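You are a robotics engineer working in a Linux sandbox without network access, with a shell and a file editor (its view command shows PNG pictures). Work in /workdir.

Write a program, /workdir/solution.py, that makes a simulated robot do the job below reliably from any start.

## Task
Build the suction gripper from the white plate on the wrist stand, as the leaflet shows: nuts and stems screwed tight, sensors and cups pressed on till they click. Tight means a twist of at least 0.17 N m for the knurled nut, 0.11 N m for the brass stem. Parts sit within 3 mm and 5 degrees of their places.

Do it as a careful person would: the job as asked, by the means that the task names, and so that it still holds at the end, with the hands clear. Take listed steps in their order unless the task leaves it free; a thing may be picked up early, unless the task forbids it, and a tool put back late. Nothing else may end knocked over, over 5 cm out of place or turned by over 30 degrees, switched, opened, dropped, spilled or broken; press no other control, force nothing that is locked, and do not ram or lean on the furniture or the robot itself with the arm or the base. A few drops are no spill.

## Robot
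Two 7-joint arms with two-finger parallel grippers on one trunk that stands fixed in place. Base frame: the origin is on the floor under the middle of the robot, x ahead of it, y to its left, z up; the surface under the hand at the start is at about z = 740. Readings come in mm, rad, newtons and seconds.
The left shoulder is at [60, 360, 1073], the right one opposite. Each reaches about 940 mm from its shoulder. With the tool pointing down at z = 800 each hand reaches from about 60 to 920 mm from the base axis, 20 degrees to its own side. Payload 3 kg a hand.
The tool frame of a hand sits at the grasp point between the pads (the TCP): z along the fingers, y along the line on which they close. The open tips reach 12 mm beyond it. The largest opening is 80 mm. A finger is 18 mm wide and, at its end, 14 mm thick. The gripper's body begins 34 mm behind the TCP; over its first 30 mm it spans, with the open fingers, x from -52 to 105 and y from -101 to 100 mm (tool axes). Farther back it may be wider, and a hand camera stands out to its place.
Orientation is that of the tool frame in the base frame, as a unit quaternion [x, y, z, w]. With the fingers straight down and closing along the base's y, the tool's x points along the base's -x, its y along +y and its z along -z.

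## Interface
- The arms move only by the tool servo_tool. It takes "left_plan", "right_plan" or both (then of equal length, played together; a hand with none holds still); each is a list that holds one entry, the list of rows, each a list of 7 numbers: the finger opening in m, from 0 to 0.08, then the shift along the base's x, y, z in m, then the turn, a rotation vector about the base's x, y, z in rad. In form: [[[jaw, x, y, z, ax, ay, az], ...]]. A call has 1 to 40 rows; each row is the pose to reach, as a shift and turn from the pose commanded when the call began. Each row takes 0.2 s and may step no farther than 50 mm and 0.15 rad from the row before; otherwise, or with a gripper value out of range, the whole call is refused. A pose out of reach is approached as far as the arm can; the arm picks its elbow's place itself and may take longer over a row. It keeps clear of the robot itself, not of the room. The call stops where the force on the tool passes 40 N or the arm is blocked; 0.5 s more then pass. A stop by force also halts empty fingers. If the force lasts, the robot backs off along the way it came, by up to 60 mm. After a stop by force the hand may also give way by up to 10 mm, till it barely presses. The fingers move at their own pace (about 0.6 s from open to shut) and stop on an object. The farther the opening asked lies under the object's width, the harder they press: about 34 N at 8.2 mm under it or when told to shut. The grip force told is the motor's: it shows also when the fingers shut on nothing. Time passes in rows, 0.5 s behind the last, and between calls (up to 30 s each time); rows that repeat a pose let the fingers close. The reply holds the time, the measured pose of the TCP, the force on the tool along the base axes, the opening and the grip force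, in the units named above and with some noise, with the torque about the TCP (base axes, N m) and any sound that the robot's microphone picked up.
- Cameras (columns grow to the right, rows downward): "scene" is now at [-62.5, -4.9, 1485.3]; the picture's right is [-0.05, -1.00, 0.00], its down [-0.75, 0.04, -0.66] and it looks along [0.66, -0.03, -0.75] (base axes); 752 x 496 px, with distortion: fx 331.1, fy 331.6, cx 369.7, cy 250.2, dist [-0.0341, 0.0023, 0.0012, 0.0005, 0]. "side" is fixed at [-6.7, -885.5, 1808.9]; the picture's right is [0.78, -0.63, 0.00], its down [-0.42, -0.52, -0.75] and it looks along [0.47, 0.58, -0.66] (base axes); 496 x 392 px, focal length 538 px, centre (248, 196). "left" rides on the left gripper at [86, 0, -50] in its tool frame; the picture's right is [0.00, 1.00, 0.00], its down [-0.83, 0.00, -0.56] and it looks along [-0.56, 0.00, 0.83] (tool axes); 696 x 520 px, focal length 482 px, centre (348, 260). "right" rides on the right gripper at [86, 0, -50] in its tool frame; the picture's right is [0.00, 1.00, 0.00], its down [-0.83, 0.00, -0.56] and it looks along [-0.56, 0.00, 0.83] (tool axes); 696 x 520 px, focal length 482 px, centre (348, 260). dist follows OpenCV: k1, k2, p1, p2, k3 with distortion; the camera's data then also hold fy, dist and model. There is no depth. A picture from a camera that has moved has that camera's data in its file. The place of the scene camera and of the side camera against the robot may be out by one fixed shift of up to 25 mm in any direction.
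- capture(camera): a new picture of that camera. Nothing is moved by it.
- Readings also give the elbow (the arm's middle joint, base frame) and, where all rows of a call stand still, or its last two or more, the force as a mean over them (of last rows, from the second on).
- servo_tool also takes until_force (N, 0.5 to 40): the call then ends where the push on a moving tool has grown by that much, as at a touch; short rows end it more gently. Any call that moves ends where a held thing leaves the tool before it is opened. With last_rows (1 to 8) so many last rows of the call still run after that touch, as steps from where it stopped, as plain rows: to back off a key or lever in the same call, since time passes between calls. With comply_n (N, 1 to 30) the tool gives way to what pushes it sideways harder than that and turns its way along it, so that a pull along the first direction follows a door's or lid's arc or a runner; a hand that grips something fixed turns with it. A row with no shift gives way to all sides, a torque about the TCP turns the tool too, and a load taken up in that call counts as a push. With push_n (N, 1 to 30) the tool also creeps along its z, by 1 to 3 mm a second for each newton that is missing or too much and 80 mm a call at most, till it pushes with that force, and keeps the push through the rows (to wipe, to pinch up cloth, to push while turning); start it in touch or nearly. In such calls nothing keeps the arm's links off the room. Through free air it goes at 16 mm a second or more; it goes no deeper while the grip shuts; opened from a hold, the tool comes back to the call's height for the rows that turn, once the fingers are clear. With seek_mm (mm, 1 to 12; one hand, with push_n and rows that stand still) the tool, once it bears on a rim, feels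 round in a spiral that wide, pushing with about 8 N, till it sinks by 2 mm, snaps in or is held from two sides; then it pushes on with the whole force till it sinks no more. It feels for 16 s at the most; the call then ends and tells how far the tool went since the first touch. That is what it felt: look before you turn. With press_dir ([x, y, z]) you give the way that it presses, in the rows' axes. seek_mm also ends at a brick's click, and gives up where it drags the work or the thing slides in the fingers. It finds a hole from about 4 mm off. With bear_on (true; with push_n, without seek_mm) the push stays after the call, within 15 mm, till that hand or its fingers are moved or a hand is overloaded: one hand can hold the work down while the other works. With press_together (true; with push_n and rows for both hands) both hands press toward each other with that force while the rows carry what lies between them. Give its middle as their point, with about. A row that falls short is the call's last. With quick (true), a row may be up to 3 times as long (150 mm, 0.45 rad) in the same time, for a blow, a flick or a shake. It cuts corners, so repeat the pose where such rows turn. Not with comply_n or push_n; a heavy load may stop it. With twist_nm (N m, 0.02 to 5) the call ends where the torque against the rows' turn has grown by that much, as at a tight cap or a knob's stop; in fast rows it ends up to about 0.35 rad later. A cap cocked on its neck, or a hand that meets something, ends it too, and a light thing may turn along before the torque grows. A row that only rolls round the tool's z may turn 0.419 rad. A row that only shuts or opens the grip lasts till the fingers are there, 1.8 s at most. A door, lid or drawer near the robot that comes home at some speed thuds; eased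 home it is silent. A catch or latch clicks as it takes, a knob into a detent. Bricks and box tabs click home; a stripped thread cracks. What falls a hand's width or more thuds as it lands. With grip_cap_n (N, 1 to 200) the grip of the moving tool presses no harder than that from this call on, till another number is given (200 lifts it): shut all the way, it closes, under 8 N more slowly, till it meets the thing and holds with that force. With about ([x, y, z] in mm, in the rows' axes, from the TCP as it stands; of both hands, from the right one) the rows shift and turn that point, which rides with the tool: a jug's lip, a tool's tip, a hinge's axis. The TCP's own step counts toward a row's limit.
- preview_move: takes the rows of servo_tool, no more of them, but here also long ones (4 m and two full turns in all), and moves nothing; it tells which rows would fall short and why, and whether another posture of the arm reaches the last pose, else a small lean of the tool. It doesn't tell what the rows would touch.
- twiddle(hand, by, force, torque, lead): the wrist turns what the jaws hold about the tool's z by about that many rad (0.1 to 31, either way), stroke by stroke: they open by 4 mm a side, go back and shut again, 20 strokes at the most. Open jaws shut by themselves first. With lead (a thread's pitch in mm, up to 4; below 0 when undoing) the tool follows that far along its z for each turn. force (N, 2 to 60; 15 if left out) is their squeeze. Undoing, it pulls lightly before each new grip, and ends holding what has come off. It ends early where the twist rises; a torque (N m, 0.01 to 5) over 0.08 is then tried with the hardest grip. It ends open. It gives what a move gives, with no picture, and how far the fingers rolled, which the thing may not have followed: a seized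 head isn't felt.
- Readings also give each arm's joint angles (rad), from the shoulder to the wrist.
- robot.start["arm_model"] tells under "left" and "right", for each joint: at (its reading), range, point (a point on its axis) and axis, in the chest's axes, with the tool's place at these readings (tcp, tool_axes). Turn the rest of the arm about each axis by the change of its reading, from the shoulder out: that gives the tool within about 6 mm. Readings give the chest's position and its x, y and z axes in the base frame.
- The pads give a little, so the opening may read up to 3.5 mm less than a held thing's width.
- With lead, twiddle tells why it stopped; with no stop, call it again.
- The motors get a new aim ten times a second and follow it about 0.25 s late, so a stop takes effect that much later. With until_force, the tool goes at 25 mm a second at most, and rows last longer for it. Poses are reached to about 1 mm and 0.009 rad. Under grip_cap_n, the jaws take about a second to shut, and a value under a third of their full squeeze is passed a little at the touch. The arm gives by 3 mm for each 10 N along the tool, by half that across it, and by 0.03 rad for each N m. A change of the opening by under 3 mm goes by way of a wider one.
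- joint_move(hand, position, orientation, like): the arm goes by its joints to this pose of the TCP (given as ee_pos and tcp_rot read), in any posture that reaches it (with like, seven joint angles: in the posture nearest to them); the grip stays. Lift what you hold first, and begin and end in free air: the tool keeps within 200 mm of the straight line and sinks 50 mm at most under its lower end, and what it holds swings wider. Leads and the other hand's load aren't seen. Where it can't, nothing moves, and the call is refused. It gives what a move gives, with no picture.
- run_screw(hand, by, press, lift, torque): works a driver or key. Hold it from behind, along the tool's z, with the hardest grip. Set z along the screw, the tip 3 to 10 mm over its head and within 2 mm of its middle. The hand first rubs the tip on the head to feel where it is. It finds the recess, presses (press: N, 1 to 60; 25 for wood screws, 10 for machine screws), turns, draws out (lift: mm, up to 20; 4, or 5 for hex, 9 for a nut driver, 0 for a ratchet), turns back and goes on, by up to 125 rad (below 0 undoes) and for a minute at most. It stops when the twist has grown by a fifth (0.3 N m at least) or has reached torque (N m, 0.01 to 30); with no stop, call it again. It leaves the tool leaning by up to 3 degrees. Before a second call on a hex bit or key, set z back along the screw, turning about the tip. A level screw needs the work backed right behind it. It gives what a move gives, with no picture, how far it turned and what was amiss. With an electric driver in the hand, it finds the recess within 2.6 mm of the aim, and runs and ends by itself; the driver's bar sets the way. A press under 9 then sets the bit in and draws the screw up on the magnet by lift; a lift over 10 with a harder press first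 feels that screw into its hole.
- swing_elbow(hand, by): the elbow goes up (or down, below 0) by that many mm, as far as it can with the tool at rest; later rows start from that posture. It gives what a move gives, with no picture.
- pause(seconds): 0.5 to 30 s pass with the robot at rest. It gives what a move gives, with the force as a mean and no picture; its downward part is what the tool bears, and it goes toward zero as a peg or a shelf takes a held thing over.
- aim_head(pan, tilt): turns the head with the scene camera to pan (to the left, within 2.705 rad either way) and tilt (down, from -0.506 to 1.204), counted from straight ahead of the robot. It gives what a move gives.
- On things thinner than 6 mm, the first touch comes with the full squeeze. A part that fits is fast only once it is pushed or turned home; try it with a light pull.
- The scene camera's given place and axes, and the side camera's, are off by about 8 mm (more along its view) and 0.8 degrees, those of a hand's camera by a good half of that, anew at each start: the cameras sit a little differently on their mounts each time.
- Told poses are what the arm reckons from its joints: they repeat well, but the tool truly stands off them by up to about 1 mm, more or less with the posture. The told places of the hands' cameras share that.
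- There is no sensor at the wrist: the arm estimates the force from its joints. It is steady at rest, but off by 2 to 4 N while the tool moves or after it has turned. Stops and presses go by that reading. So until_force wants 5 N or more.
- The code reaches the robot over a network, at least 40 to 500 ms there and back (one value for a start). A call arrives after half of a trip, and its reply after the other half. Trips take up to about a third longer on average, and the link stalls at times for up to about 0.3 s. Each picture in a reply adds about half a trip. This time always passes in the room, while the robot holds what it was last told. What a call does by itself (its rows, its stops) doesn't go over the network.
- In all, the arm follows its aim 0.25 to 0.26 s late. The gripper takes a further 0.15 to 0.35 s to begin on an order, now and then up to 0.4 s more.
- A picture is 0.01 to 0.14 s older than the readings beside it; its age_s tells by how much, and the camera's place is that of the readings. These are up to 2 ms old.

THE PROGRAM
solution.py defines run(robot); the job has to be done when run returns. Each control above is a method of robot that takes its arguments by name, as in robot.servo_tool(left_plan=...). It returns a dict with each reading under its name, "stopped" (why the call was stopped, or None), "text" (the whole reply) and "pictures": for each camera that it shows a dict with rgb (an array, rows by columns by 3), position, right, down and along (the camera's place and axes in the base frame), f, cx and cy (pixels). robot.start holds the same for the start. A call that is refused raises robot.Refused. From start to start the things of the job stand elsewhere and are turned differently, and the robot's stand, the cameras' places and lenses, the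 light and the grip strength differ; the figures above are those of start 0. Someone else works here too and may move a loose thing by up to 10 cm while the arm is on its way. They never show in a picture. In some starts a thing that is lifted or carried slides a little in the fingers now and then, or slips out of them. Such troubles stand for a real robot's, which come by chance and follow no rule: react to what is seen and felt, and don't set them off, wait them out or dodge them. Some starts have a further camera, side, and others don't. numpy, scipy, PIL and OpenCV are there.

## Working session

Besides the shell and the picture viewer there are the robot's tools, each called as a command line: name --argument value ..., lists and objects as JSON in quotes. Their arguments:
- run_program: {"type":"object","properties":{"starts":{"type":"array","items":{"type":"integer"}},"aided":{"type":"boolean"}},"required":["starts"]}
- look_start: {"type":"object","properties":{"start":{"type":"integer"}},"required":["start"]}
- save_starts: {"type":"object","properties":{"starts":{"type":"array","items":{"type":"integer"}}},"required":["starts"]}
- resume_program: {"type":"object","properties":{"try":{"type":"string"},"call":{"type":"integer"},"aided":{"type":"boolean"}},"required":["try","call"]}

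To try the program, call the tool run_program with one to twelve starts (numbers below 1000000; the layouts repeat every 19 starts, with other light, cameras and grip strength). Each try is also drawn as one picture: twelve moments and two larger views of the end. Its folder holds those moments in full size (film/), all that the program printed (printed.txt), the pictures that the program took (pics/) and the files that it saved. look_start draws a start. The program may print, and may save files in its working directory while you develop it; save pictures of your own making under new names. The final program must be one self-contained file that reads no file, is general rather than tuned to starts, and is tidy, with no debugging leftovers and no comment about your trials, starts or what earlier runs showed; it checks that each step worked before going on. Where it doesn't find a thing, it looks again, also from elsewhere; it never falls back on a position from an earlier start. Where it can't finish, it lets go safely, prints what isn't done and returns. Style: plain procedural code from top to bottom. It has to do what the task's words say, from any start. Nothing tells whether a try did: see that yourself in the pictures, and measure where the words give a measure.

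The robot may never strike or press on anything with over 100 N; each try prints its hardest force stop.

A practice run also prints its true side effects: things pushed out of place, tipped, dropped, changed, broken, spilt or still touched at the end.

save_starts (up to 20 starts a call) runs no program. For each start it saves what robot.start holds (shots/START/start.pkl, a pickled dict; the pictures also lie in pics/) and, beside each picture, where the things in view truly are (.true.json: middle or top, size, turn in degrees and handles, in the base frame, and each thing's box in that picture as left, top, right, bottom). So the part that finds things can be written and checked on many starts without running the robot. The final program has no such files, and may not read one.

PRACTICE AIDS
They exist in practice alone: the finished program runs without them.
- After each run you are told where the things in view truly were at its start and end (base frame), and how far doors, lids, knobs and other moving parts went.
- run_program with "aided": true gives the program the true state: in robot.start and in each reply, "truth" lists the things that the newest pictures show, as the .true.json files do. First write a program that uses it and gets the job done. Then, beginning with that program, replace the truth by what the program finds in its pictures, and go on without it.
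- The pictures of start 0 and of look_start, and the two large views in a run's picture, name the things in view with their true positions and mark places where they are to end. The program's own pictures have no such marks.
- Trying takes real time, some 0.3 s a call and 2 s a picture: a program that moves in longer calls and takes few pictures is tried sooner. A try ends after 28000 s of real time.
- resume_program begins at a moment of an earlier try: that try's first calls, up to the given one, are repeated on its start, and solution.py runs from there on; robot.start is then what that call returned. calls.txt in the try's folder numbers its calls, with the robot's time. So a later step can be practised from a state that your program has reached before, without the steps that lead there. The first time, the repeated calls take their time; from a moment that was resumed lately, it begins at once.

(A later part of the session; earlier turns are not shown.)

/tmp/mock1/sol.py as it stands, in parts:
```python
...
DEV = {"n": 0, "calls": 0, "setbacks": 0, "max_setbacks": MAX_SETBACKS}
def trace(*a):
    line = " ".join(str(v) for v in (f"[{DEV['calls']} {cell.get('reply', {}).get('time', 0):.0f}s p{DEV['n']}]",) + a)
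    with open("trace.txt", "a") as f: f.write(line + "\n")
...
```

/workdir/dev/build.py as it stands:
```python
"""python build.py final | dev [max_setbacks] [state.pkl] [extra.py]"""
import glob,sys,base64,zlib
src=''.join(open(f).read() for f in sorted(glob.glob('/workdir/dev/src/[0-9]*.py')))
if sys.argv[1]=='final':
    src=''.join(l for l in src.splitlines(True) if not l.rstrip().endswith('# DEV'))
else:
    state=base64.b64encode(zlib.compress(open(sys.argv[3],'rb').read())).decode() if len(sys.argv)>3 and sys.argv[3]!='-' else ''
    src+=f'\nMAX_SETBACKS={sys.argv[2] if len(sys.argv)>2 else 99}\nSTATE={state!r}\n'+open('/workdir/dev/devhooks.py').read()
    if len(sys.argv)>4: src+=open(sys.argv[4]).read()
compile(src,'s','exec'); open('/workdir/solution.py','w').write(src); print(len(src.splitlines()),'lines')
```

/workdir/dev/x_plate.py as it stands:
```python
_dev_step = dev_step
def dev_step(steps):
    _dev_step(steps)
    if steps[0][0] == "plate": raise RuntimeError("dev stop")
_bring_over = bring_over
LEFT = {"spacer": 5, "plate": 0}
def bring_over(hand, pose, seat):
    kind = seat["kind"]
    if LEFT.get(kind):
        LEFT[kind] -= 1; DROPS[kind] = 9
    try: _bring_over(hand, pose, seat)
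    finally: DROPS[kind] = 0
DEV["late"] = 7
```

run_program --starts '[100,101,102,103,104,105,106,107,108,109]' --aided false

```text
start 100: the program ran to its end; ended at 1294 s after 820 calls; force stops 0; side effects: none; picture: runs/024_start100/film.png
truly, at the start (base frame, mm): spacer block middle [496.0, -415.0, 749.0], turned 108.0 degrees; white tool plate middle [538.0, -89.0, 756.0], turned -95.0 degrees; knurled nut middle [620.0, 122.0, 747.0], turned 94.0 degrees; knurled nut middle [513.0, 292.0, 747.0], turned -140.0 degrees; brass stem middle [841.0, 268.0, 757.0], turned 105.0 degrees; brass stem middle [453.0, 79.0, 757.0], turned 152.0 degrees; brass stem middle [441.0, 283.0, 757.0], turned 148.0 degrees; brass stem middle [746.0, 225.0, 757.0], turned 119.0 degrees; part sensor middle [483.0, 207.0, 762.0], turned -89.0 degrees; part sensor middle [773.0, 43.0, 762.0], turned 80.0 degrees; suction cup middle [419.0, -152.0, 755.0], turned 59.0 degrees; suction cup middle [714.0, -156.0, 755.0], turned 126.0 degrees; suction cup middle [602.0, -322.0, 755.0], turned 12.0 degrees; suction cup middle [746.0, -6.0, 755.0], turned 17.0 degrees; stem holder middle [640.0, 255.0, 748.0], turned -90.0 degrees; plate rest middle [538.0, -89.0, 746.0], turned -95.0 degrees
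truly, at the end (base frame, mm): spacer block middle [661.0, -50.0, 799.0], turned -90.0 degrees; white tool plate middle [661.0, -50.0, 812.0], turned -90.0 degrees; knurled nut middle [660.0, -76.0, 823.0], turned 92.0 degrees; knurled nut middle [660.0, -24.0, 823.0], turned 94.0 degrees; brass stem middle [661.0, -215.0, 826.0], turned 90.0 degrees; brass stem middle [661.0, -135.0, 826.0], turned -150.0 degrees; brass stem middle [661.0, 35.0, 826.0], turned 150.0 degrees; brass stem middle [661.0, 115.0, 826.0], turned 30.0 degrees; part sensor middle [661.0, 75.0, 828.0], turned -164.0 degrees; part sensor middle [661.0, -175.0, 828.0], turned 125.0 degrees; suction cup middle [661.0, -135.0, 847.0], turned 104.0 degrees; suction cup middle [661.0, -215.0, 847.0], turned 170.0 degrees; suction cup middle [661.0, 115.0, 847.0], turned -49.0 degrees; suction cup middle [661.0, 35.0, 847.0], turned 91.0 degrees
The suction gripper is built.
time 1293.5 calls 820 pictures 139 setbacks 0

start 101: the program ran to its end; ended at 1477 s after 856 calls; force stops 0; side effects: none; picture: runs/024_start101/film.png
truly, at the start (base frame, mm): spacer block middle [472.0, -256.0, 749.0], turned 37.0 degrees; white tool plate middle [546.0, 60.0, 756.0], turned -81.0 degrees; knurled nut middle [427.0, 305.0, 747.0], turned 46.0 degrees; knurled nut middle [664.0, 158.0, 747.0], turned -54.0 degrees; brass stem middle [534.0, 335.0, 757.0], turned 11.0 degrees; brass stem middle [452.0, 41.0, 757.0], turned -132.0 degrees; brass stem middle [730.0, 337.0, 757.0], turned 88.0 degrees; brass stem middle [725.0, 167.0, 757.0], turned 30.0 degrees; part sensor middle [633.0, 212.0, 762.0], turned -68.0 degrees; part sensor middle [704.0, 239.0, 762.0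], turned 28.0 degrees; suction cup middle [788.0, 89.0, 755.0], turned -161.0 degrees; suction cup middle [686.0, -146.0, 755.0], turned 148.0 degrees; suction cup middle [608.0, -296.0, 755.0], turned 14.0 degrees; suction cup middle [447.0, -150.0, 755.0], turned 160.0 degrees; plate rest middle [546.0, 60.0, 746.0], turned -81.0 degrees; stem holder middle [640.0, 355.0, 748.0], turned -90.0 degrees
truly, at the end (base frame, mm): spacer block middle [660.0, 51.0, 799.0], turned 89.0 degrees; white tool plate middle [660.0, 50.0, 812.0], turned -90.0 degrees; knurled nut middle [660.0, 24.0, 823.0], turned -46.0 degrees; knurled nut middle [660.0, 76.0, 823.0], turned -108.0 degrees; brass stem middle [660.0, 215.0, 826.0], turned -91.0 degrees; brass stem middle [661.0, -115.0, 826.0], turned -90.0 degrees; brass stem middle [660.0, 135.0, 826.0], turned -29.0 degrees; brass stem middle [661.0, -35.0, 826.0], turned 90.0 degrees; part sensor middle [661.0, -75.0, 828.0], turned -23.0 degrees; part sensor middle [660.0, 175.0, 828.0], turned -17.0 degrees; suction cup middle [661.0, -35.0, 847.0], turned -161.0 degrees; suction cup middle [660.0, 215.0, 847.0], turned 89.0 degrees; suction cup middle [660.0, 135.0, 847.0], turned -31.0 degrees; suction cup middle [661.0, -115.0, 847.0], turned -140.0 degrees; stem holder middle [640.0, 355.0, 748.0], turned -90.0 degrees
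Setback with the spacer: the cup is no longer where it was
The suction gripper is built.
time 1476.5 calls 856 pictures 156 setbacks 1

start 102: the program ran to its end; ended at 1325 s after 854 calls; force stops 0; side effects: none; picture: runs/024_start102/film.png
truly, at the start (base frame, mm): spacer block middle [653.0, -466.0, 749.0], turned -36.0 degrees; white tool plate middle [547.0, -161.0, 756.0], turned -89.0 degrees; knurled nut middle [650.0, 9.0, 747.0], turned -146.0 degrees; knurled nut middle [468.0, 72.0, 747.0], turned -10.0 degrees; brass stem middle [789.0, 113.0, 757.0], turned -156.0 degrees; brass stem middle [710.0, -32.0, 767.0], turned 90.0 degrees; brass stem middle [818.0, 19.0, 757.0], turned -90.0 degrees; brass stem middle [795.0, -157.0, 757.0], turned 107.0 degrees; part sensor middle [588.0, 258.0, 762.0], turned 147.0 degrees; part sensor middle [713.0, 47.0, 762.0], turned -39.0 degrees; suction cup middle [719.0, -345.0, 755.0], turned -102.0 degrees; suction cup middle [643.0, -308.0, 755.0], turned -86.0 degrees; suction cup middle [696.0, -234.0, 755.0], turned 106.0 degrees; suction cup middle [632.0, -212.0, 755.0], turned -153.0 degrees; plate rest middle [547.0, -161.0, 746.0], turned -89.0 degrees
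truly, at the end (base frame, mm): spacer block middle [710.0, -100.0, 799.0], turned 90.0 degrees; white tool plate middle [710.0, -100.0, 812.0], turned -90.0 degrees; knurled nut middle [710.0, -74.0, 823.0], turned 172.0 degrees; knurled nut middle [710.0, -126.0, 823.0], turned 14.0 degrees; brass stem middle [711.0, 65.0, 826.0], turned -151.0 degrees; brass stem middle [711.0, -15.0, 826.0], turned 90.0 degrees; brass stem middle [710.0, -265.0, 826.0], turned -30.0 degrees; brass stem middle [710.0, -185.0, 826.0], turned -151.0 degrees; part sensor middle [711.0, 25.0, 828.0], turned 74.0 degrees; part sensor middle [710.0, -225.0, 828.0], turned 20.0 degrees; suction cup middle [710.0, -265.0, 847.0], turned 3.0 degrees; suction cup middle [710.0, -185.0, 847.0], turned -11.0 degrees; suction cup middle [711.0, -15.0, 847.0], turned 76.0 degrees; suction cup middle [711.0, 65.0, 847.0], turned 147.0 degrees
The suction gripper is built.
time 1325.2 calls 854 pictures 148 setbacks 0

start 103: the program ran to its end; ended at 1634 s after 810 calls; force stops 0; side effects: none; picture: runs/024_start103/film.png
truly, at the start (base frame, mm): spacer block middle [687.0, -320.0, 749.0], turned -40.0 degrees; white tool plate middle [495.0, -132.0, 756.0], turned -105.0 degrees; knurled nut middle [541.0, 96.0, 747.0], turned -65.0 degrees; knurled nut middle [768.0, -5.0, 747.0], turned 32.0 degrees; brass stem middle [772.0, 281.0, 749.0], turned -3.0 degrees; brass stem middle [745.0, -52.0, 757.0], turned -158.0 degrees; brass stem middle [552.0, 181.0, 757.0], turned 88.0 degrees; brass stem middle [605.0, -61.0, 757.0], turned -44.0 degrees; part sensor middle [779.0, -103.0, 762.0], turned 40.0 degrees; part sensor middle [456.0, 96.0, 762.0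], turned -23.0 degrees; suction cup middle [778.0, -582.0, 755.0], turned -103.0 degrees; suction cup middle [685.0, -495.0, 755.0], turned 10.0 degrees; suction cup middle [749.0, -475.0, 755.0], turned 95.0 degrees; suction cup middle [794.0, -155.0, 755.0], turned 160.0 degrees; stem holder middle [737.0, 174.0, 748.0], turned -113.0 degrees; plate rest middle [495.0, -132.0, 746.0], turned -105.0 degrees
truly, at the end (base frame, mm): spacer block middle [660.0, -150.0, 799.0], turned 90.0 degrees; white tool plate middle [661.0, -150.0, 812.0], turned -90.0 degrees; knurled nut middle [660.0, -124.0, 823.0], turned -35.0 degrees; knurled nut middle [660.0, -176.0, 823.0], turned 60.0 degrees; brass stem middle [661.0, -65.0, 826.0], turned -90.0 degrees; brass stem middle [660.0, -235.0, 826.0], turned -90.0 degrees; brass stem middle [661.0, 15.0, 826.0], turned 152.0 degrees; brass stem middle [660.0, -315.0, 826.0], turned 29.0 degrees; part sensor middle [661.0, -25.0, 828.0], turned 129.0 degrees; part sensor middle [660.0, -275.0, 828.0], turned 22.0 degrees; suction cup middle [661.0, 15.0, 847.0], turned 2.0 degrees; suction cup middle [660.0, -315.0, 847.0], turned 115.0 degrees; suction cup middle [660.0, -235.0, 847.0], turned -161.0 degrees; suction cup middle [661.0, -65.0, 847.0], turned -170.0 degrees
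Setback with the spacer: the nut is no longer where it was
The suction gripper is built.
time 1634.0 calls 810 pictures 153 setbacks 1

start 104: the program ran to its end; ended at 1570 s after 864 calls; force stops 0; side effects: none; picture: runs/024_start104/film.png
truly, at the start (base frame, mm): spacer block middle [852.0, -281.0, 749.0], turned -173.0 degrees; white tool plate middle [520.0, 58.0, 756.0], turned -90.0 degrees; knurled nut middle [453.0, 159.0, 747.0], turned 149.0 degrees; knurled nut middle [743.0, 193.0, 747.0], turned -43.0 degrees; brass stem middle [628.0, 476.0, 757.0], turned -160.0 degrees; brass stem middle [404.0, 145.0, 757.0], turned -177.0 degrees; brass stem middle [607.0, 162.0, 757.0], turned -142.0 degrees; brass stem middle [791.0, 190.0, 757.0], turned -124.0 degrees; part sensor middle [660.0, 173.0, 762.0], turned -74.0 degrees; part sensor middle [772.0, 377.0, 762.0], turned 0.0 degrees; suction cup middle [424.0, -94.0, 755.0], turned -20.0 degrees; suction cup middle [661.0, -120.0, 755.0], turned 121.0 degrees; suction cup middle [531.0, -192.0, 755.0], turned 56.0 degrees; suction cup middle [563.0, -337.0, 755.0], turned 101.0 degrees; stem holder middle [640.0, 355.0, 748.0], turned -90.0 degrees; plate rest middle [520.0, 58.0, 746.0], turned -90.0 degrees
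truly, at the end (base frame, mm): spacer block middle [660.0, 51.0, 799.0], turned 90.0 degrees; white tool plate middle [660.0, 50.0, 812.0], turned -90.0 degrees; knurled nut middle [660.0, 76.0, 823.0], turned 144.0 degrees; knurled nut middle [660.0, 24.0, 823.0], turned -94.0 degrees; brass stem middle [660.0, 215.0, 826.0], turned -91.0 degrees; brass stem middle [660.0, 135.0, 826.0], turned 149.0 degrees; brass stem middle [661.0, -115.0, 826.0], turned -90.0 degrees; brass stem middle [661.0, -35.0, 826.0], turned -29.0 degrees; part sensor middle [661.0, -75.0, 828.0], turned -43.0 degrees; part sensor middle [660.0, 175.0, 828.0], turned -89.0 degrees; suction cup middle [660.0, 135.0, 847.0], turned -64.0 degrees; suction cup middle [660.0, 215.0, 847.0], turned 61.0 degrees; suction cup middle [661.0, -35.0, 847.0], turned 131.0 degrees; suction cup middle [661.0, -115.0, 847.0], turned -168.0 degrees; stem holder middle [640.0, 355.0, 748.0], turned -90.0 degrees
Setback with the stem: the stem is no longer where it was
The suction gripper is built.
time 1570.3 calls 864 pictures 165 setbacks 1

start 105: the program ran to its end; ended at 1769 s after 980 calls; force stops 0; side effects: none; picture: runs/024_start105/film.png
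truly, at the start (base frame, mm): spacer block middle [518.0, -420.0, 749.0], turned -17.0 degrees; white tool plate middle [607.0, -175.0, 756.0], turned -84.0 degrees; knurled nut middle [477.0, -42.0, 747.0], turned 175.0 degrees; knurled nut middle [737.0, 75.0, 747.0], turned -42.0 degrees; brass stem middle [567.0, 164.0, 757.0], turned 118.0 degrees; brass stem middle [793.0, 21.0, 757.0], turned 48.0 degrees; brass stem middle [785.0, 198.0, 757.0], turned 5.0 degrees; brass stem middle [853.0, 248.0, 757.0], turned -137.0 degrees; part sensor middle [722.0, 356.0, 762.0], turned -130.0 degrees; part sensor middle [800.0, 142.0, 762.0], turned -123.0 degrees; suction cup middle [714.0, -256.0, 755.0], turned -167.0 degrees; suction cup middle [608.0, -532.0, 755.0], turned 103.0 degrees; suction cup middle [828.0, -218.0, 755.0], turned 155.0 degrees; suction cup middle [814.0, -132.0, 755.0], turned -42.0 degrees; plate rest middle [607.0, -175.0, 746.0], turned -84.0 degrees; stem holder middle [690.0, 205.0, 748.0], turned -90.0 degrees
truly, at the end (base frame, mm): spacer block middle [710.0, -100.0, 799.0], turned 90.0 degrees; white tool plate middle [711.0, -100.0, 812.0], turned -90.0 degrees; knurled nut middle [710.0, -74.0, 823.0], turned -157.0 degrees; knurled nut middle [710.0, -126.0, 823.0], turned -19.0 degrees; brass stem middle [711.0, -15.0, 826.0], turned 150.0 degrees; brass stem middle [710.0, -185.0, 826.0], turned -151.0 degrees; brass stem middle [711.0, 65.0, 826.0], turned -30.0 degrees; brass stem middle [710.0, -265.0, 826.0], turned -91.0 degrees; part sensor middle [710.0, -225.0, 828.0], turned -67.0 degrees; part sensor middle [711.0, 25.0, 828.0], turned 148.0 degrees; suction cup middle [711.0, 65.0, 847.0], turned 132.0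 degrees; suction cup middle [710.0, -185.0, 847.0], turned -153.0 degrees; suction cup middle [710.0, -265.0, 847.0], turned -146.0 degrees; suction cup middle [711.0, -15.0, 847.0], turned 32.0 degrees
Setback with the stem: the stem has slipped out of the fingers
Setback with the sensor: the sensor has slipped out of the fingers
The suction gripper is built.
time 1769.2 calls 980 pictures 190 setbacks 2

start 106: the program ran to its end; ended at 1650 s after 897 calls; force stops 0; side effects: none; picture: runs/024_start106/film.png
truly, at the start (base frame, mm): spacer block middle [713.0, -557.0, 749.0], turned -173.0 degrees; white tool plate middle [551.0, -80.0, 756.0], turned -91.0 degrees; knurled nut middle [543.0, 166.0, 747.0], turned 22.0 degrees; knurled nut middle [797.0, 134.0, 747.0], turned -163.0 degrees; brass stem middle [664.0, 276.0, 757.0], turned -125.0 degrees; brass stem middle [810.0, -202.0, 757.0], turned -34.0 degrees; brass stem middle [470.0, 196.0, 757.0], turned -74.0 degrees; brass stem middle [716.0, -36.0, 757.0], turned 26.0 degrees; part sensor middle [598.0, 193.0, 762.0], turned -112.0 degrees; part sensor middle [519.0, 216.0, 762.0], turned 134.0 degrees; suction cup middle [651.0, -244.0, 755.0], turned 7.0 degrees; suction cup middle [698.0, -475.0, 755.0], turned -133.0 degrees; suction cup middle [771.0, -360.0, 755.0], turned -21.0 degrees; suction cup middle [479.0, -416.0, 755.0], turned 96.0 degrees; stem holder middle [690.0, 155.0, 748.0], turned -90.0 degrees; plate rest middle [551.0, -80.0, 746.0], turned -91.0 degrees
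truly, at the end (base frame, mm): spacer block middle [709.0, -150.0, 799.0], turned -90.0 degrees; white tool plate middle [710.0, -150.0, 812.0], turned -90.0 degrees; knurled nut middle [710.0, -176.0, 823.0], turned 29.0 degrees; knurled nut middle [710.0, -124.0, 823.0], turned -169.0 degrees; brass stem middle [710.0, 15.0, 826.0], turned -150.0 degrees; brass stem middle [710.0, -235.0, 826.0], turned 31.0 degrees; brass stem middle [710.0, -65.0, 826.0], turned -149.0 degrees; brass stem middle [710.0, -315.0, 826.0], turned 91.0 degrees; part sensor middle [710.0, -25.0, 828.0], turned -53.0 degrees; part sensor middle [710.0, -275.0, 828.0], turned 179.0 degrees; suction cup middle [710.0, -65.0, 847.0], turned 53.0 degrees; suction cup middle [710.0, -315.0, 847.0], turned -27.0 degrees; suction cup middle [710.0, 15.0, 847.0], turned -82.0 degrees; suction cup middle [710.0, -235.0, 847.0], turned -160.0 degrees
Setback with the nut: the nut is no longer where it was
Setback with the stem: the stem has slipped out of the fingers
The suction gripper is built.
time 1649.5 calls 897 pictures 176 setbacks 2

start 107: the program ran to its end; ended at 1694 s after 1037 calls; force stops 0; side effects: none; picture: runs/024_start107/film.png
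truly, at the start (base frame, mm): spacer block middle [744.0, -210.0, 749.0], turned -77.0 degrees; white tool plate middle [520.0, 50.0, 756.0], turned -90.0 degrees; knurled nut middle [480.0, 377.0, 747.0], turned -104.0 degrees; knurled nut middle [463.0, 264.0, 747.0], turned 93.0 degrees; brass stem middle [668.0, 100.0, 767.0], turned 17.0 degrees; brass stem middle [453.0, 190.0, 757.0], turned -8.0 degrees; brass stem middle [528.0, 426.0, 757.0], turned 105.0 degrees; brass stem middle [603.0, 159.0, 757.0], turned -124.0 degrees; part sensor middle [669.0, 164.0, 762.0], turned 164.0 degrees; part sensor middle [770.0, -9.0, 762.0], turned 7.0 degrees; suction cup middle [726.0, 83.0, 755.0], turned 155.0 degrees; suction cup middle [711.0, -100.0, 755.0], turned -88.0 degrees; suction cup middle [438.0, -316.0, 755.0], turned -6.0 degrees; suction cup middle [626.0, -71.0, 755.0], turned -13.0 degrees; stem holder middle [640.0, 355.0, 748.0], turned -90.0 degrees; plate rest middle [520.0, 50.0, 746.0], turned -90.0 degrees
truly, at the end (base frame, mm): spacer block middle [660.0, 50.0, 799.0], turned -90.0 degrees; white tool plate middle [660.0, 50.0, 812.0], turned -90.0 degrees; knurled nut middle [660.0, 76.0, 823.0], turned 114.0 degrees; knurled nut middle [660.0, 24.0, 823.0], turned 102.0 degrees; brass stem middle [660.0, -35.0, 826.0], turned -90.0 degrees; brass stem middle [660.0, 215.0, 826.0], turned -30.0 degrees; brass stem middle [660.0, 135.0, 826.0], turned -28.0 degrees; brass stem middle [660.0, -115.0, 826.0], turned -90.0 degrees; part sensor middle [660.0, 175.0, 828.0], turned 104.0 degrees; part sensor middle [660.0, -75.0, 828.0], turned 117.0 degrees; suction cup middle [660.0, -115.0, 847.0], turned -146.0 degrees; suction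 cup middle [660.0, 135.0, 847.0], turned 151.0 degrees; suction cup middle [660.0, 215.0, 847.0], turned -30.0 degrees; suction cup middle [660.0, -35.0, 847.0], turned 61.0 degrees; stem holder middle [640.0, 355.0, 748.0], turned -90.0 degrees
Setback with the spacer: the sensor has slipped out of the fingers
Setback with the spacer: the sensor has slipped out of the fingers
Setback with the nut: the nut has slipped out of the fingers
Setback with the cup: the cup is no longer where it was
The suction gripper is built.
time 1693.9 calls 1037 pictures 221 setbacks 4

start 108: the program ran to its end; ended at 1250 s after 763 calls; force stops 0; side effects: none; picture: runs/024_start108/film.png
truly, at the start (base frame, mm): spacer block middle [738.0, -209.0, 749.0], turned -8.0 degrees; white tool plate middle [543.0, -87.0, 756.0], turned -85.0 degrees; knurled nut middle [565.0, 196.0, 747.0], turned -5.0 degrees; knurled nut middle [805.0, 75.0, 747.0], turned 144.0 degrees; brass stem middle [561.0, 252.0, 757.0], turned 104.0 degrees; brass stem middle [766.0, 386.0, 757.0], turned 121.0 degrees; brass stem middle [862.0, 199.0, 757.0], turned -172.0 degrees; brass stem middle [602.0, 150.0, 757.0], turned -2.0 degrees; part sensor middle [742.0, 113.0, 762.0], turned 65.0 degrees; part sensor middle [807.0, 165.0, 762.0], turned 141.0 degrees; suction cup middle [828.0, -107.0, 755.0], turned -42.0 degrees; suction cup middle [512.0, -386.0, 755.0], turned -50.0 degrees; suction cup middle [631.0, -314.0, 755.0], turned 30.0 degrees; suction cup middle [821.0, -351.0, 755.0], turned -143.0 degrees; plate rest middle [543.0, -87.0, 746.0], turned -85.0 degrees; stem holder middle [690.0, 255.0, 748.0], turned -90.0 degrees
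truly, at the end (base frame, mm): spacer block middle [710.0, -49.0, 799.0], turned 90.0 degrees; white tool plate middle [710.0, -50.0, 812.0], turned -91.0 degrees; knurled nut middle [710.0, -24.0, 823.0], turned -19.0 degrees; knurled nut middle [710.0, -76.0, 823.0], turned 168.0 degrees; brass stem middle [712.0, 115.0, 826.0], turned 30.0 degrees; brass stem middle [711.0, 35.0, 826.0], turned 30.0 degrees; brass stem middle [709.0, -215.0, 826.0], turned -90.0 degrees; brass stem middle [709.0, -135.0, 826.0], turned 89.0 degrees; part sensor middle [709.0, -175.0, 828.0], turned 154.0 degrees; part sensor middle [711.0, 75.0, 828.0], turned 65.0 degrees; suction cup middle [709.0, -135.0, 847.0], turned 18.0 degrees; suction cup middle [709.0, -215.0, 847.0], turned 41.0 degrees; suction cup middle [711.0, 35.0, 847.0], turned -59.0 degrees; suction cup middle [712.0, 115.0, 847.0], turned 125.0 degrees
The suction gripper is built.
time 1249.7 calls 763 pictures 136 setbacks 0

start 109: the program ran to its end; ended at 1552 s after 789 calls; force stops 0; side effects: none; picture: runs/024_start109/film.png
truly, at the start (base frame, mm): spacer block middle [744.0, -454.0, 749.0], turned 147.0 degrees; white tool plate middle [476.0, -25.0, 756.0], turned -103.0 degrees; knurled nut middle [519.0, 230.0, 747.0], turned -98.0 degrees; knurled nut middle [579.0, 143.0, 747.0], turned -82.0 degrees; brass stem middle [502.0, 344.0, 757.0], turned 110.0 degrees; brass stem middle [599.0, 373.0, 757.0], turned 172.0 degrees; brass stem middle [583.0, 69.0, 757.0], turned 60.0 degrees; brass stem middle [506.0, 289.0, 757.0], turned -49.0 degrees; part sensor middle [545.0, 317.0, 762.0], turned -175.0 degrees; part sensor middle [770.0, 345.0, 762.0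], turned 56.0 degrees; suction cup middle [686.0, -249.0, 755.0], turned -35.0 degrees; suction cup middle [576.0, -280.0, 755.0], turned -71.0 degrees; suction cup middle [716.0, -152.0, 755.0], turned 35.0 degrees; suction cup middle [623.0, -199.0, 755.0], turned 79.0 degrees; stem holder middle [640.0, 255.0, 748.0], turned -90.0 degrees; plate rest middle [476.0, -25.0, 746.0], turned -103.0 degrees
truly, at the end (base frame, mm): spacer block middle [660.0, -49.0, 799.0], turned -90.0 degrees; white tool plate middle [660.0, -50.0, 812.0], turned -90.0 degrees; knurled nut middle [660.0, -24.0, 823.0], turned -90.0 degrees; knurled nut middle [660.0, -76.0, 823.0], turned -41.0 degrees; brass stem middle [659.0, 35.0, 826.0], turned 90.0 degrees; brass stem middle [660.0, -135.0, 826.0], turned -90.0 degrees; brass stem middle [661.0, -215.0, 826.0], turned 119.0 degrees; brass stem middle [659.0, 115.0, 826.0], turned -150.0 degrees; part sensor middle [659.0, 75.0, 828.0], turned 96.0 degrees; part sensor middle [661.0, -175.0, 828.0], turned 101.0 degrees; suction cup middle [659.0, 35.0, 847.0], turned 55.0 degrees; suction cup middle [659.0, 115.0, 847.0], turned -146.0 degrees; suction cup middle [661.0, -215.0, 847.0], turned 65.0 degrees; suction cup middle [660.0, -135.0, 847.0], turned 139.0 degrees
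The suction gripper is built.
time 1552.2 calls 789 pictures 142 setbacks 0
```

```bash
cd /workdir/runs; for s in 100 101 102 103 104 105 106 107 108 109; do python - <<E
import re
L=open('024_start$s/trace.txt').read().split('\n')
out=[];last=None;snaps=0;cr=0
for l in L:
    if 'WRENCH' in l: last=l
    if 'ON SEAT' in l and last: out.append(last.split('WRENCH ')[1][:1]+last.split()[-1]); last=None
    if ' send ' in l and 'heard' in l:
        if 'snap' in l or 'click' in l: snaps+=1
        if 'crack' in l: cr+=1
print($s,out,'clicks',snaps,'cracks',cr)
E
done; cat 024_start10*/trace.txt | grep -o "heard[^']*" | sed 's/[0-9.]\+/N/g' | sort | uniq -c
```

```text
100 ['n0.26', 'n0.27', 's0.39', 's0.3', 's0.22', 's0.31'] clicks 6 cracks 0
101 ['n0.23', 'n0.27', 's0.27', 's0.31', 's0.23', 's0.34'] clicks 6 cracks 0
102 ['n0.26', 'n0.27', 's0.37', 's0.29', 's0.45', 's0.24'] clicks 6 cracks 0
103 ['n0.42', 'n0.44', 's0.37', 's0.45', 's0.33', 's0.39'] clicks 6 cracks 0
104 ['n0.25', 'n0.31', 's0.36', 's0.3', 's0.26', 's0.38'] clicks 6 cracks 0
105 ['n0.29', 'n0.24', 's0.23', 's0.21', 's0.26', 's0.27'] clicks 6 cracks 0
106 ['n0.29', 'n0.26', 's0.3', 's0.18', 's0.32', 's0.34'] clicks 6 cracks 0
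107 ['n0.33', 'n0.28', 's0.38', 's0.46', 's0.47', 's0.38'] clicks 6 cracks 0
108 ['n0.31', 'n0.3', 's0.35', 's0.37', 's0.26', 's0.41'] clicks 6 cracks 0
109 ['n0.27', 'n0.35', 's0.47', 's0.44', 's0.37', 's0.54'] clicks 6 cracks 0
     62 heard: snap
```

View /workdir/runs/024_start107/film.png

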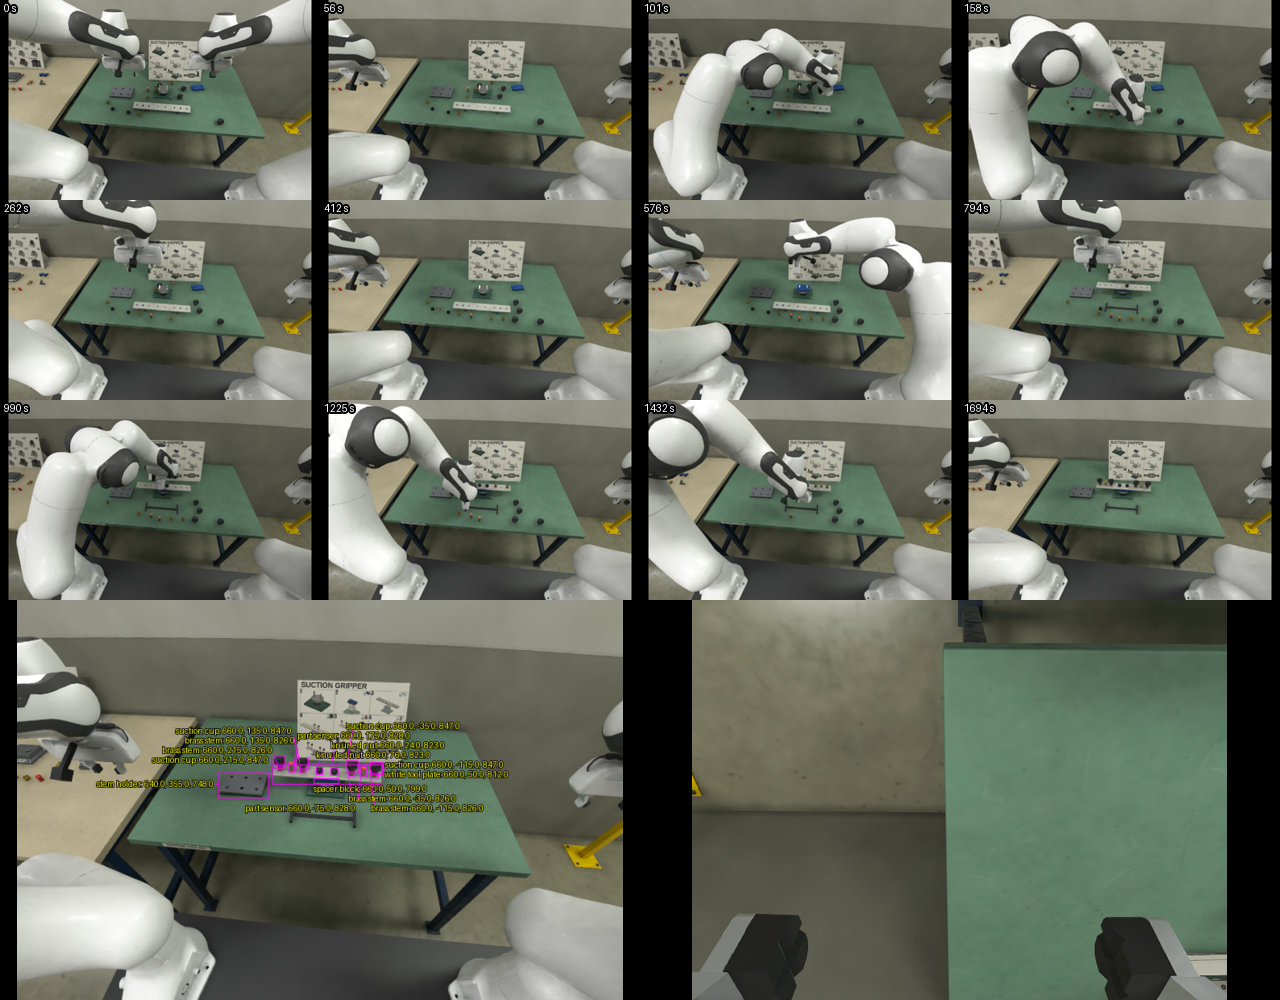

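```bash
cd /workdir/dev; sed 's/"spacer": 5/"spacer": 0/' x_plate.py > x_stop.py; ls ../runs/023_start{20,24,29,34,37}/state*; python build.py dev 40 ../runs/023_start20/state561.pkl x_stop.py
```

```text
../runs/023_start20/state104.pkl
../runs/023_start20/state146.pkl
../runs/023_start20/state317.pkl
../runs/023_start20/state420.pkl
../runs/023_start20/state43.pkl
../runs/023_start20/state561.pkl
../runs/023_start20/state597.pkl
../runs/023_start20/state629.pkl
../runs/023_start24/state210.pkl
../runs/023_start24/state312.pkl
../runs/023_start24/state393.pkl
../runs/023_start24/state43.pkl
../runs/023_start24/state474.pkl
../runs/023_start24/state508.pkl
../runs/023_start24/state541.pkl
../runs/023_start29/state241.pkl
../runs/023_start29/state370.pkl
../runs/023_start29/state419.pkl
../runs/023_start29/state43.pkl
../runs/023_start29/state470.pkl
../runs/023_start29/state503.pkl
../runs/023_start34/state274.pkl
../runs/023_start34/state353.pkl
../runs/023_start34/state407.pkl
../runs/023_start34/state43.pkl
../runs/023_start34/state498.pkl
../runs/023_start34/state582.pkl
../runs/023_start34/state644.pkl
../runs/023_start34/state711.pkl
../runs/023_start37/state207.pkl
../runs/023_start37/state319.pkl
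../runs/023_start37/state389.pkl
../runs/023_start37/state421.pkl
../runs/023_start37/state43.pkl
../runs/023_start37/state454.pkl
1756 lines
```

resume_program --try "023_start20" --call 561 --aided true

```text
start 20: the program crashed; ended at 942 s after 0 calls; force stops 0; side effects: none; picture: runs/025_start20/film.png
truly, at the start (base frame, mm): spacer block middle [547.0, -375.0, 749.0], turned 38.0 degrees; white tool plate middle [535.0, -11.0, 756.0], turned -92.0 degrees; knurled nut middle [538.0, 268.0, 747.0], turned -14.0 degrees; knurled nut middle [426.0, -14.0, 747.0], turned 38.0 degrees; brass stem middle [439.0, 214.0, 757.0], turned 124.0 degrees; brass stem middle [762.0, -86.0, 757.0], turned 149.0 degrees; brass stem middle [628.0, 70.0, 757.0], turned -129.0 degrees; brass stem middle [534.0, 228.0, 757.0], turned -172.0 degrees; part sensor middle [772.0, 207.0, 762.0], turned 68.0 degrees; part sensor middle [736.0, 87.0, 762.0], turned 129.0 degrees; suction cup middle [747.0, -305.0, 755.0], turned -69.0 degrees; suction cup middle [751.0, -159.0, 755.0], turned 49.0 degrees; suction cup middle [439.0, -266.0, 755.0], turned 171.0 degrees; suction cup middle [768.0, -432.0, 755.0], turned 79.0 degrees; stem holder middle [640.0, 255.0, 748.0], turned -90.0 degrees; plate rest middle [535.0, -11.0, 746.0], turned -92.0 degrees
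truly, at the end (base frame, mm): spacer block middle [762.0, -19.0, 749.0], turned -85.0 degrees; white tool plate middle [535.0, -11.0, 756.0], turned -92.0 degrees; knurled nut middle [538.0, 268.0, 747.0], turned -14.0 degrees; knurled nut middle [426.0, -14.0, 747.0], turned 38.0 degrees; brass stem middle [439.0, 214.0, 757.0], turned 124.0 degrees; brass stem middle [437.0, -180.0, 757.0], turned -36.0 degrees; brass stem middle [435.0, 69.0, 757.0], turned 130.0 degrees; brass stem middle [534.0, 228.0, 757.0], turned -172.0 degrees; part sensor middle [772.0, 207.0, 762.0], turned 68.0 degrees; part sensor middle [455.0, 144.0, 762.0], turned 130.0 degrees; suction cup middle [747.0, -305.0, 755.0], turned -69.0 degrees; suction cup middle [751.0, -159.0, 755.0], turned 49.0 degrees; suction cup middle [439.0, -266.0, 755.0], turned 171.0 degrees; suction cup middle [768.0, -432.0, 755.0], turned 79.0 degrees; plate rest middle [535.0, -11.0, 746.0], turned -92.0 degrees; stem holder middle [640.0, 255.0, 748.0], turned -90.0 degrees
Traceback (most recent call last):
  File "solution.py", line 1712, in run
    try: _run(robot)
         ~~~~^^^^^^^
  File "solution.py", line 1637, in run
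    steps = dev_start(steps)  # DEV
  File "solution.py", line 1735, in dev_start
    RNG = np.random.default_rng(int(cell["robot"].start["pictures"]["scene"]["rgb"].sum()) if cell["robot"].start.get("pictures") else 1)
                                    ~~~~~~~~~~~~~~~~~~~~~~~~~~~~~~~^^^^^^^^^
KeyError: 'scene'
```

```bash
cd /workdir/dev; cat > x_stop.py <<'E'
_dev_setback = dev_setback
def dev_setback(setback):
    DEV["last"] = DEV.get("last", []) + [str(setback)]
    _dev_setback(setback)
    if "slipped" not in str(setback) and DEV["last"][-3:] == [str(setback)] * 3: raise RuntimeError("dev stop")
_dev_step = dev_step
def dev_step(steps):
    _dev_step(steps)
    if steps[0][0] == "nut": raise RuntimeError("dev stop")
E
python build.py dev 40 ../runs/023_start20/state561.pkl x_stop.py
```

```text
1752 lines
```

resume_program --try "023_start20" --call 561 --aided true

```text
start 20: the program crashed; ended at 942 s after 0 calls; force stops 0; side effects: none; picture: runs/026_start20/film.png
truly, at the start (base frame, mm): spacer block middle [547.0, -375.0, 749.0], turned 38.0 degrees; white tool plate middle [535.0, -11.0, 756.0], turned -92.0 degrees; knurled nut middle [538.0, 268.0, 747.0], turned -14.0 degrees; knurled nut middle [426.0, -14.0, 747.0], turned 38.0 degrees; brass stem middle [439.0, 214.0, 757.0], turned 124.0 degrees; brass stem middle [762.0, -86.0, 757.0], turned 149.0 degrees; brass stem middle [628.0, 70.0, 757.0], turned -129.0 degrees; brass stem middle [534.0, 228.0, 757.0], turned -172.0 degrees; part sensor middle [772.0, 207.0, 762.0], turned 68.0 degrees; part sensor middle [736.0, 87.0, 762.0], turned 129.0 degrees; suction cup middle [747.0, -305.0, 755.0], turned -69.0 degrees; suction cup middle [751.0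, -159.0, 755.0], turned 49.0 degrees; suction cup middle [439.0, -266.0, 755.0], turned 171.0 degrees; suction cup middle [768.0, -432.0, 755.0], turned 79.0 degrees; stem holder middle [640.0, 255.0, 748.0], turned -90.0 degrees; plate rest middle [535.0, -11.0, 746.0], turned -92.0 degrees
truly, at the end (base frame, mm): spacer block middle [762.0, -19.0, 749.0], turned -85.0 degrees; white tool plate middle [535.0, -11.0, 756.0], turned -92.0 degrees; knurled nut middle [538.0, 268.0, 747.0], turned -14.0 degrees; knurled nut middle [426.0, -14.0, 747.0], turned 38.0 degrees; brass stem middle [439.0, 214.0, 757.0], turned 124.0 degrees; brass stem middle [437.0, -180.0, 757.0], turned -36.0 degrees; brass stem middle [435.0, 69.0, 757.0], turned 130.0 degrees; brass stem middle [534.0, 228.0, 757.0], turned -172.0 degrees; part sensor middle [772.0, 207.0, 762.0], turned 68.0 degrees; part sensor middle [455.0, 144.0, 762.0], turned 130.0 degrees; suction cup middle [747.0, -305.0, 755.0], turned -69.0 degrees; suction cup middle [751.0, -159.0, 755.0], turned 49.0 degrees; suction cup middle [439.0, -266.0, 755.0], turned 171.0 degrees; suction cup middle [768.0, -432.0, 755.0], turned 79.0 degrees; plate rest middle [535.0, -11.0, 746.0], turned -92.0 degrees; stem holder middle [640.0, 255.0, 748.0], turned -90.0 degrees
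Traceback (most recent call last):
  File "solution.py", line 1712, in run
    try: _run(robot)
         ~~~~^^^^^^^
  File "solution.py", line 1637, in run
    steps = dev_start(steps)  # DEV
  File "solution.py", line 1735, in dev_start
    RNG = np.random.default_rng(int(cell["robot"].start["pictures"]["scene"]["rgb"].sum()) if cell["robot"].start.get("pictures") else 1)
                                    ~~~~~~~~~~~~~~~~~~~~~~~~~~~~~~~^^^^^^^^^
KeyError: 'scene'
```

```bash
cd /workdir/dev; python build.py dev 40 ../runs/023_start24/state474.pkl x_stop.py
```

```text
1752 lines
```

resume_program --try "023_start24" --call 474 --aided true

```text
start 24: the program crashed; ended at 771 s after 0 calls; force stops 0; side effects: none; picture: runs/027_start24/film.png
truly, at the start (base frame, mm): spacer block middle [496.0, -415.0, 749.0], turned 108.0 degrees; white tool plate middle [538.0, -89.0, 756.0], turned -95.0 degrees; knurled nut middle [620.0, 122.0, 747.0], turned 94.0 degrees; knurled nut middle [513.0, 292.0, 747.0], turned -140.0 degrees; brass stem middle [841.0, 268.0, 757.0], turned 105.0 degrees; brass stem middle [453.0, 79.0, 757.0], turned 152.0 degrees; brass stem middle [441.0, 283.0, 757.0], turned 148.0 degrees; brass stem middle [746.0, 225.0, 757.0], turned 119.0 degrees; part sensor middle [483.0, 207.0, 762.0], turned -89.0 degrees; part sensor middle [773.0, 43.0, 762.0], turned 80.0 degrees; suction cup middle [419.0, -152.0, 755.0], turned 59.0 degrees; suction cup middle [714.0, -156.0, 755.0], turned 126.0 degrees; suction cup middle [602.0, -322.0, 755.0], turned 12.0 degrees; suction cup middle [746.0, -6.0, 755.0], turned 17.0 degrees; stem holder middle [640.0, 255.0, 748.0], turned -90.0 degrees; plate rest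 middle [538.0, -89.0, 746.0], turned -95.0 degrees
truly, at the end (base frame, mm): spacer block middle [588.0, -14.0, 760.0], turned -91.0 degrees; white tool plate middle [532.0, -88.0, 756.0], turned -95.0 degrees; knurled nut middle [526.0, 163.0, 747.0], turned 123.0 degrees; knurled nut middle [513.0, 292.0, 747.0], turned -140.0 degrees; brass stem middle [454.0, 144.0, 757.0], turned 99.0 degrees; brass stem middle [453.0, 79.0, 757.0], turned 152.0 degrees; brass stem middle [441.0, 283.0, 757.0], turned 148.0 degrees; brass stem middle [746.0, 225.0, 757.0], turned 119.0 degrees; part sensor middle [483.0, 207.0, 762.0], turned -89.0 degrees; part sensor middle [490.0, 108.0, 762.0], turned 79.0 degrees; suction cup middle [419.0, -152.0, 755.0], turned 59.0 degrees; suction cup middle [436.0, 17.0, 755.0], turned 125.0 degrees; suction cup middle [602.0, -322.0, 755.0], turned 12.0 degrees; suction cup middle [436.0, -234.0, 755.0], turned 17.0 degrees; plate rest middle [536.0, -89.0, 746.0], turned -95.0 degrees
Traceback (most recent call last):
  File "solution.py", line 1712, in run
    try: _run(robot)
         ~~~~^^^^^^^
  File "solution.py", line 1637, in run
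    steps = dev_start(steps)  # DEV
  File "solution.py", line 1735, in dev_start
    RNG = np.random.default_rng(int(cell["robot"].start["pictures"]["scene"]["rgb"].sum()) if cell["robot"].start.get("pictures") else 1)
                                    ~~~~~~~~~~~~~~~~~~~~~~~~~~~~~~~^^^^^^^^^
KeyError: 'scene'
```

```bash
cd /workdir/dev; python build.py dev 40 ../runs/023_start29/state470.pkl x_stop.py
```

```text
1752 lines
```

resume_program --try "023_start29" --call 470 --aided true

```text
start 29: the program crashed; ended at 745 s after 0 calls; force stops 0; side effects: none; picture: runs/028_start29/film.png
truly, at the start (base frame, mm): spacer block middle [518.0, -420.0, 749.0], turned -17.0 degrees; white tool plate middle [607.0, -175.0, 756.0], turned -84.0 degrees; knurled nut middle [477.0, -42.0, 747.0], turned 175.0 degrees; knurled nut middle [737.0, 75.0, 747.0], turned -42.0 degrees; brass stem middle [567.0, 163.0, 757.0], turned 118.0 degrees; brass stem middle [793.0, 21.0, 757.0], turned 48.0 degrees; brass stem middle [785.0, 198.0, 757.0], turned 5.0 degrees; brass stem middle [853.0, 248.0, 757.0], turned -137.0 degrees; part sensor middle [722.0, 356.0, 762.0], turned -130.0 degrees; part sensor middle [800.0, 142.0, 762.0], turned -123.0 degrees; suction cup middle [714.0, -256.0, 755.0], turned -167.0 degrees; suction cup middle [608.0, -533.0, 755.0], turned 103.0 degrees; suction cup middle [828.0, -218.0, 755.0], turned 155.0 degrees; suction cup middle [814.0, -132.0, 755.0], turned -42.0 degrees; stem holder middle [690.0, 205.0, 748.0], turned -90.0 degrees; plate rest middle [607.0, -175.0, 746.0], turned -84.0 degrees
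truly, at the end (base frame, mm): spacer block middle [617.0, -110.0, 767.0], turned -75.0 degrees; white tool plate middle [591.0, -179.0, 756.0], turned -84.0 degrees; knurled nut middle [477.0, -42.0, 747.0], turned 175.0 degrees; knurled nut middle [508.0, 54.0, 747.0], turned -41.0 degrees; brass stem middle [567.0, 163.0, 757.0], turned 118.0 degrees; brass stem middle [490.0, 198.0, 757.0], turned 47.0 degrees; brass stem middle [785.0, 198.0, 757.0], turned 5.0 degrees; brass stem middle [508.0, 126.0, 757.0], turned -149.0 degrees; part sensor middle [722.0, 356.0, 762.0], turned -130.0 degrees; part sensor middle [800.0, 142.0, 762.0], turned -123.0 degrees; suction cup middle [581.0, 89.0, 755.0], turned -167.0 degrees; suction cup middle [608.0, -533.0, 755.0], turned 103.0 degrees; suction cup middle [490.0, -234.0, 755.0], turned 155.0 degrees; suction cup middle [562.0, 233.0, 755.0], turned -44.0 degrees; stem holder middle [690.0, 205.0, 748.0], turned -90.0 degrees
Traceback (most recent call last):
  File "solution.py", line 1712, in run
    try: _run(robot)
         ~~~~^^^^^^^
  File "solution.py", line 1637, in run
    steps = dev_start(steps)  # DEV
  File "solution.py", line 1735, in dev_start
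    RNG = np.random.default_rng(int(cell["robot"].start["pictures"]["scene"]["rgb"].sum()) if cell["robot"].start.get("pictures") else 1)
                                    ~~~~~~~~~~~~~~~~~~~~~~~~~~~~~~~^^^^^^^^^
KeyError: 'scene'
```

```bash
cd /workdir/dev; python build.py dev 40 ../runs/023_start34/state582.pkl x_stop.py
```

```text
1752 lines
```

resume_program --try "023_start34" --call 582 --aided true

```text
start 34: the program crashed; ended at 914 s after 0 calls; force stops 0; side effects: none; picture: runs/029_start34/film.png
truly, at the start (base frame, mm): spacer block middle [749.0, -239.0, 749.0], turned 121.0 degrees; white tool plate middle [604.0, 13.0, 756.0], turned -94.0 degrees; knurled nut middle [793.0, 119.0, 747.0], turned 129.0 degrees; knurled nut middle [730.0, 160.0, 747.0], turned 174.0 degrees; brass stem middle [484.0, 125.0, 757.0], turned -159.0 degrees; brass stem middle [858.0, 432.0, 757.0], turned -139.0 degrees; brass stem middle [566.0, 310.0, 757.0], turned 106.0 degrees; brass stem middle [784.0, 57.0, 757.0], turned -83.0 degrees; part sensor middle [504.0, 47.0, 762.0], turned 107.0 degrees; part sensor middle [879.0, 356.0, 762.0], turned 142.0 degrees; suction cup middle [803.0, -114.0, 755.0], turned 21.0 degrees; suction cup middle [779.0, -442.0, 755.0], turned -147.0 degrees; suction cup middle [468.0, -77.0, 755.0], turned -31.0 degrees; suction cup middle [659.0, -225.0, 755.0], turned -8.0 degrees; stem holder middle [690.0, 305.0, 748.0], turned -90.0 degrees; plate rest middle [604.0, 13.0, 746.0], turned -94.0 degrees
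truly, at the end (base frame, mm): spacer block middle [709.0, -21.0, 838.0], turned 74.0 degrees; white tool plate middle [588.0, 14.0, 756.0], turned -94.0 degrees; knurled nut middle [473.0, -143.0, 747.0], turned 60.0 degrees; knurled nut middle [526.0, 198.0, 747.0], turned 174.0 degrees; brass stem middle [484.0, 125.0, 757.0], turned -159.0 degrees; brass stem middle [472.0, 0.0, 757.0], turned -106.0 degrees; brass stem middle [566.0, 310.0, 757.0], turned 106.0 degrees; brass stem middle [472.0, 234.0, 757.0], turned -82.0 degrees; part sensor middle [504.0, 47.0, 762.0], turned 107.0 degrees; part sensor middle [527.0, 91.0, 762.0], turned 113.0 degrees; suction cup middle [515.0, 268.0, 755.0], turned 71.0 degrees; suction cup middle [779.0, -442.0, 755.0], turned -147.0 degrees; suction cup middle [468.0, -77.0, 755.0], turned -31.0 degrees; suction cup middle [507.0, -197.0, 755.0], turned -33.0 degrees; plate rest middle [604.0, 13.0, 746.0], turned -94.0 degrees
Traceback (most recent call last):
  File "solution.py", line 1712, in run
    try: _run(robot)
         ~~~~^^^^^^^
  File "solution.py", line 1637, in run
    steps = dev_start(steps)  # DEV
  File "solution.py", line 1735, in dev_start
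    RNG = np.random.default_rng(int(cell["robot"].start["pictures"]["scene"]["rgb"].sum()) if cell["robot"].start.get("pictures") else 1)
                                    ~~~~~~~~~~~~~~~~~~~~~~~~~~~~~~~^^^^^^^^^
KeyError: 'scene'
```

```bash
cd /workdir/dev; sed -i 's/if cell\["robot"\].start.get("pictures") else 1/if "scene" in (cell["robot"].start.get("pictures") or {}) else 1/' devhooks.py; grep -c '"scene" in' devhooks.py; python build.py dev 40 ../runs/023_start20/state561.pkl x_stop.py
```

```text
1
1752 lines
```

resume_program --try "023_start20" --call 561 --aided true

```text
start 20: the program ran to its end; ended at 1088 s after 95 calls; force stops 0; side effects: none; picture: runs/030_start20/film.png
truly, at the start (base frame, mm): spacer block middle [547.0, -375.0, 749.0], turned 38.0 degrees; white tool plate middle [535.0, -11.0, 756.0], turned -92.0 degrees; knurled nut middle [538.0, 268.0, 747.0], turned -14.0 degrees; knurled nut middle [426.0, -14.0, 747.0], turned 38.0 degrees; brass stem middle [439.0, 214.0, 757.0], turned 124.0 degrees; brass stem middle [762.0, -86.0, 757.0], turned 149.0 degrees; brass stem middle [628.0, 70.0, 757.0], turned -129.0 degrees; brass stem middle [534.0, 228.0, 757.0], turned -172.0 degrees; part sensor middle [772.0, 207.0, 762.0], turned 68.0 degrees; part sensor middle [736.0, 87.0, 762.0], turned 129.0 degrees; suction cup middle [747.0, -305.0, 755.0], turned -69.0 degrees; suction cup middle [751.0, -159.0, 755.0], turned 49.0 degrees; suction cup middle [439.0, -266.0, 755.0], turned 171.0 degrees; suction cup middle [768.0, -432.0, 755.0], turned 79.0 degrees; stem holder middle [640.0, 255.0, 748.0], turned -90.0 degrees; plate rest middle [535.0, -11.0, 746.0], turned -92.0 degrees
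truly, at the end (base frame, mm): spacer block middle [661.0, -50.0, 799.0], turned -90.0 degrees; white tool plate middle [659.0, -50.0, 812.0], turned -90.0 degrees; knurled nut middle [538.0, 268.0, 747.0], turned -14.0 degrees; knurled nut middle [426.0, -14.0, 747.0], turned 38.0 degrees; brass stem middle [439.0, 214.0, 757.0], turned 124.0 degrees; brass stem middle [437.0, -180.0, 757.0], turned -36.0 degrees; brass stem middle [435.0, 69.0, 757.0], turned 130.0 degrees; brass stem middle [534.0, 228.0, 757.0], turned -172.0 degrees; part sensor middle [772.0, 207.0, 762.0], turned 68.0 degrees; part sensor middle [455.0, 144.0, 762.0], turned 130.0 degrees; suction cup middle [747.0, -305.0, 755.0], turned -69.0 degrees; suction cup middle [751.0, -159.0, 755.0], turned 49.0 degrees; suction cup middle [439.0, -266.0, 755.0], turned 171.0 degrees; suction cup middle [768.0, -432.0, 755.0], turned 79.0 degrees; plate rest middle [534.0, -11.0, 746.0], turned -92.0 degrees; leaflet middle [931.0, -18.0, 873.0], turned -81.0 degrees
time 1087.6 calls 656 pictures 191 setbacks 0
```

```bash
cd /workdir/dev; python build.py dev 40 ../runs/023_start24/state474.pkl x_stop.py
```

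```text
1752 lines
```

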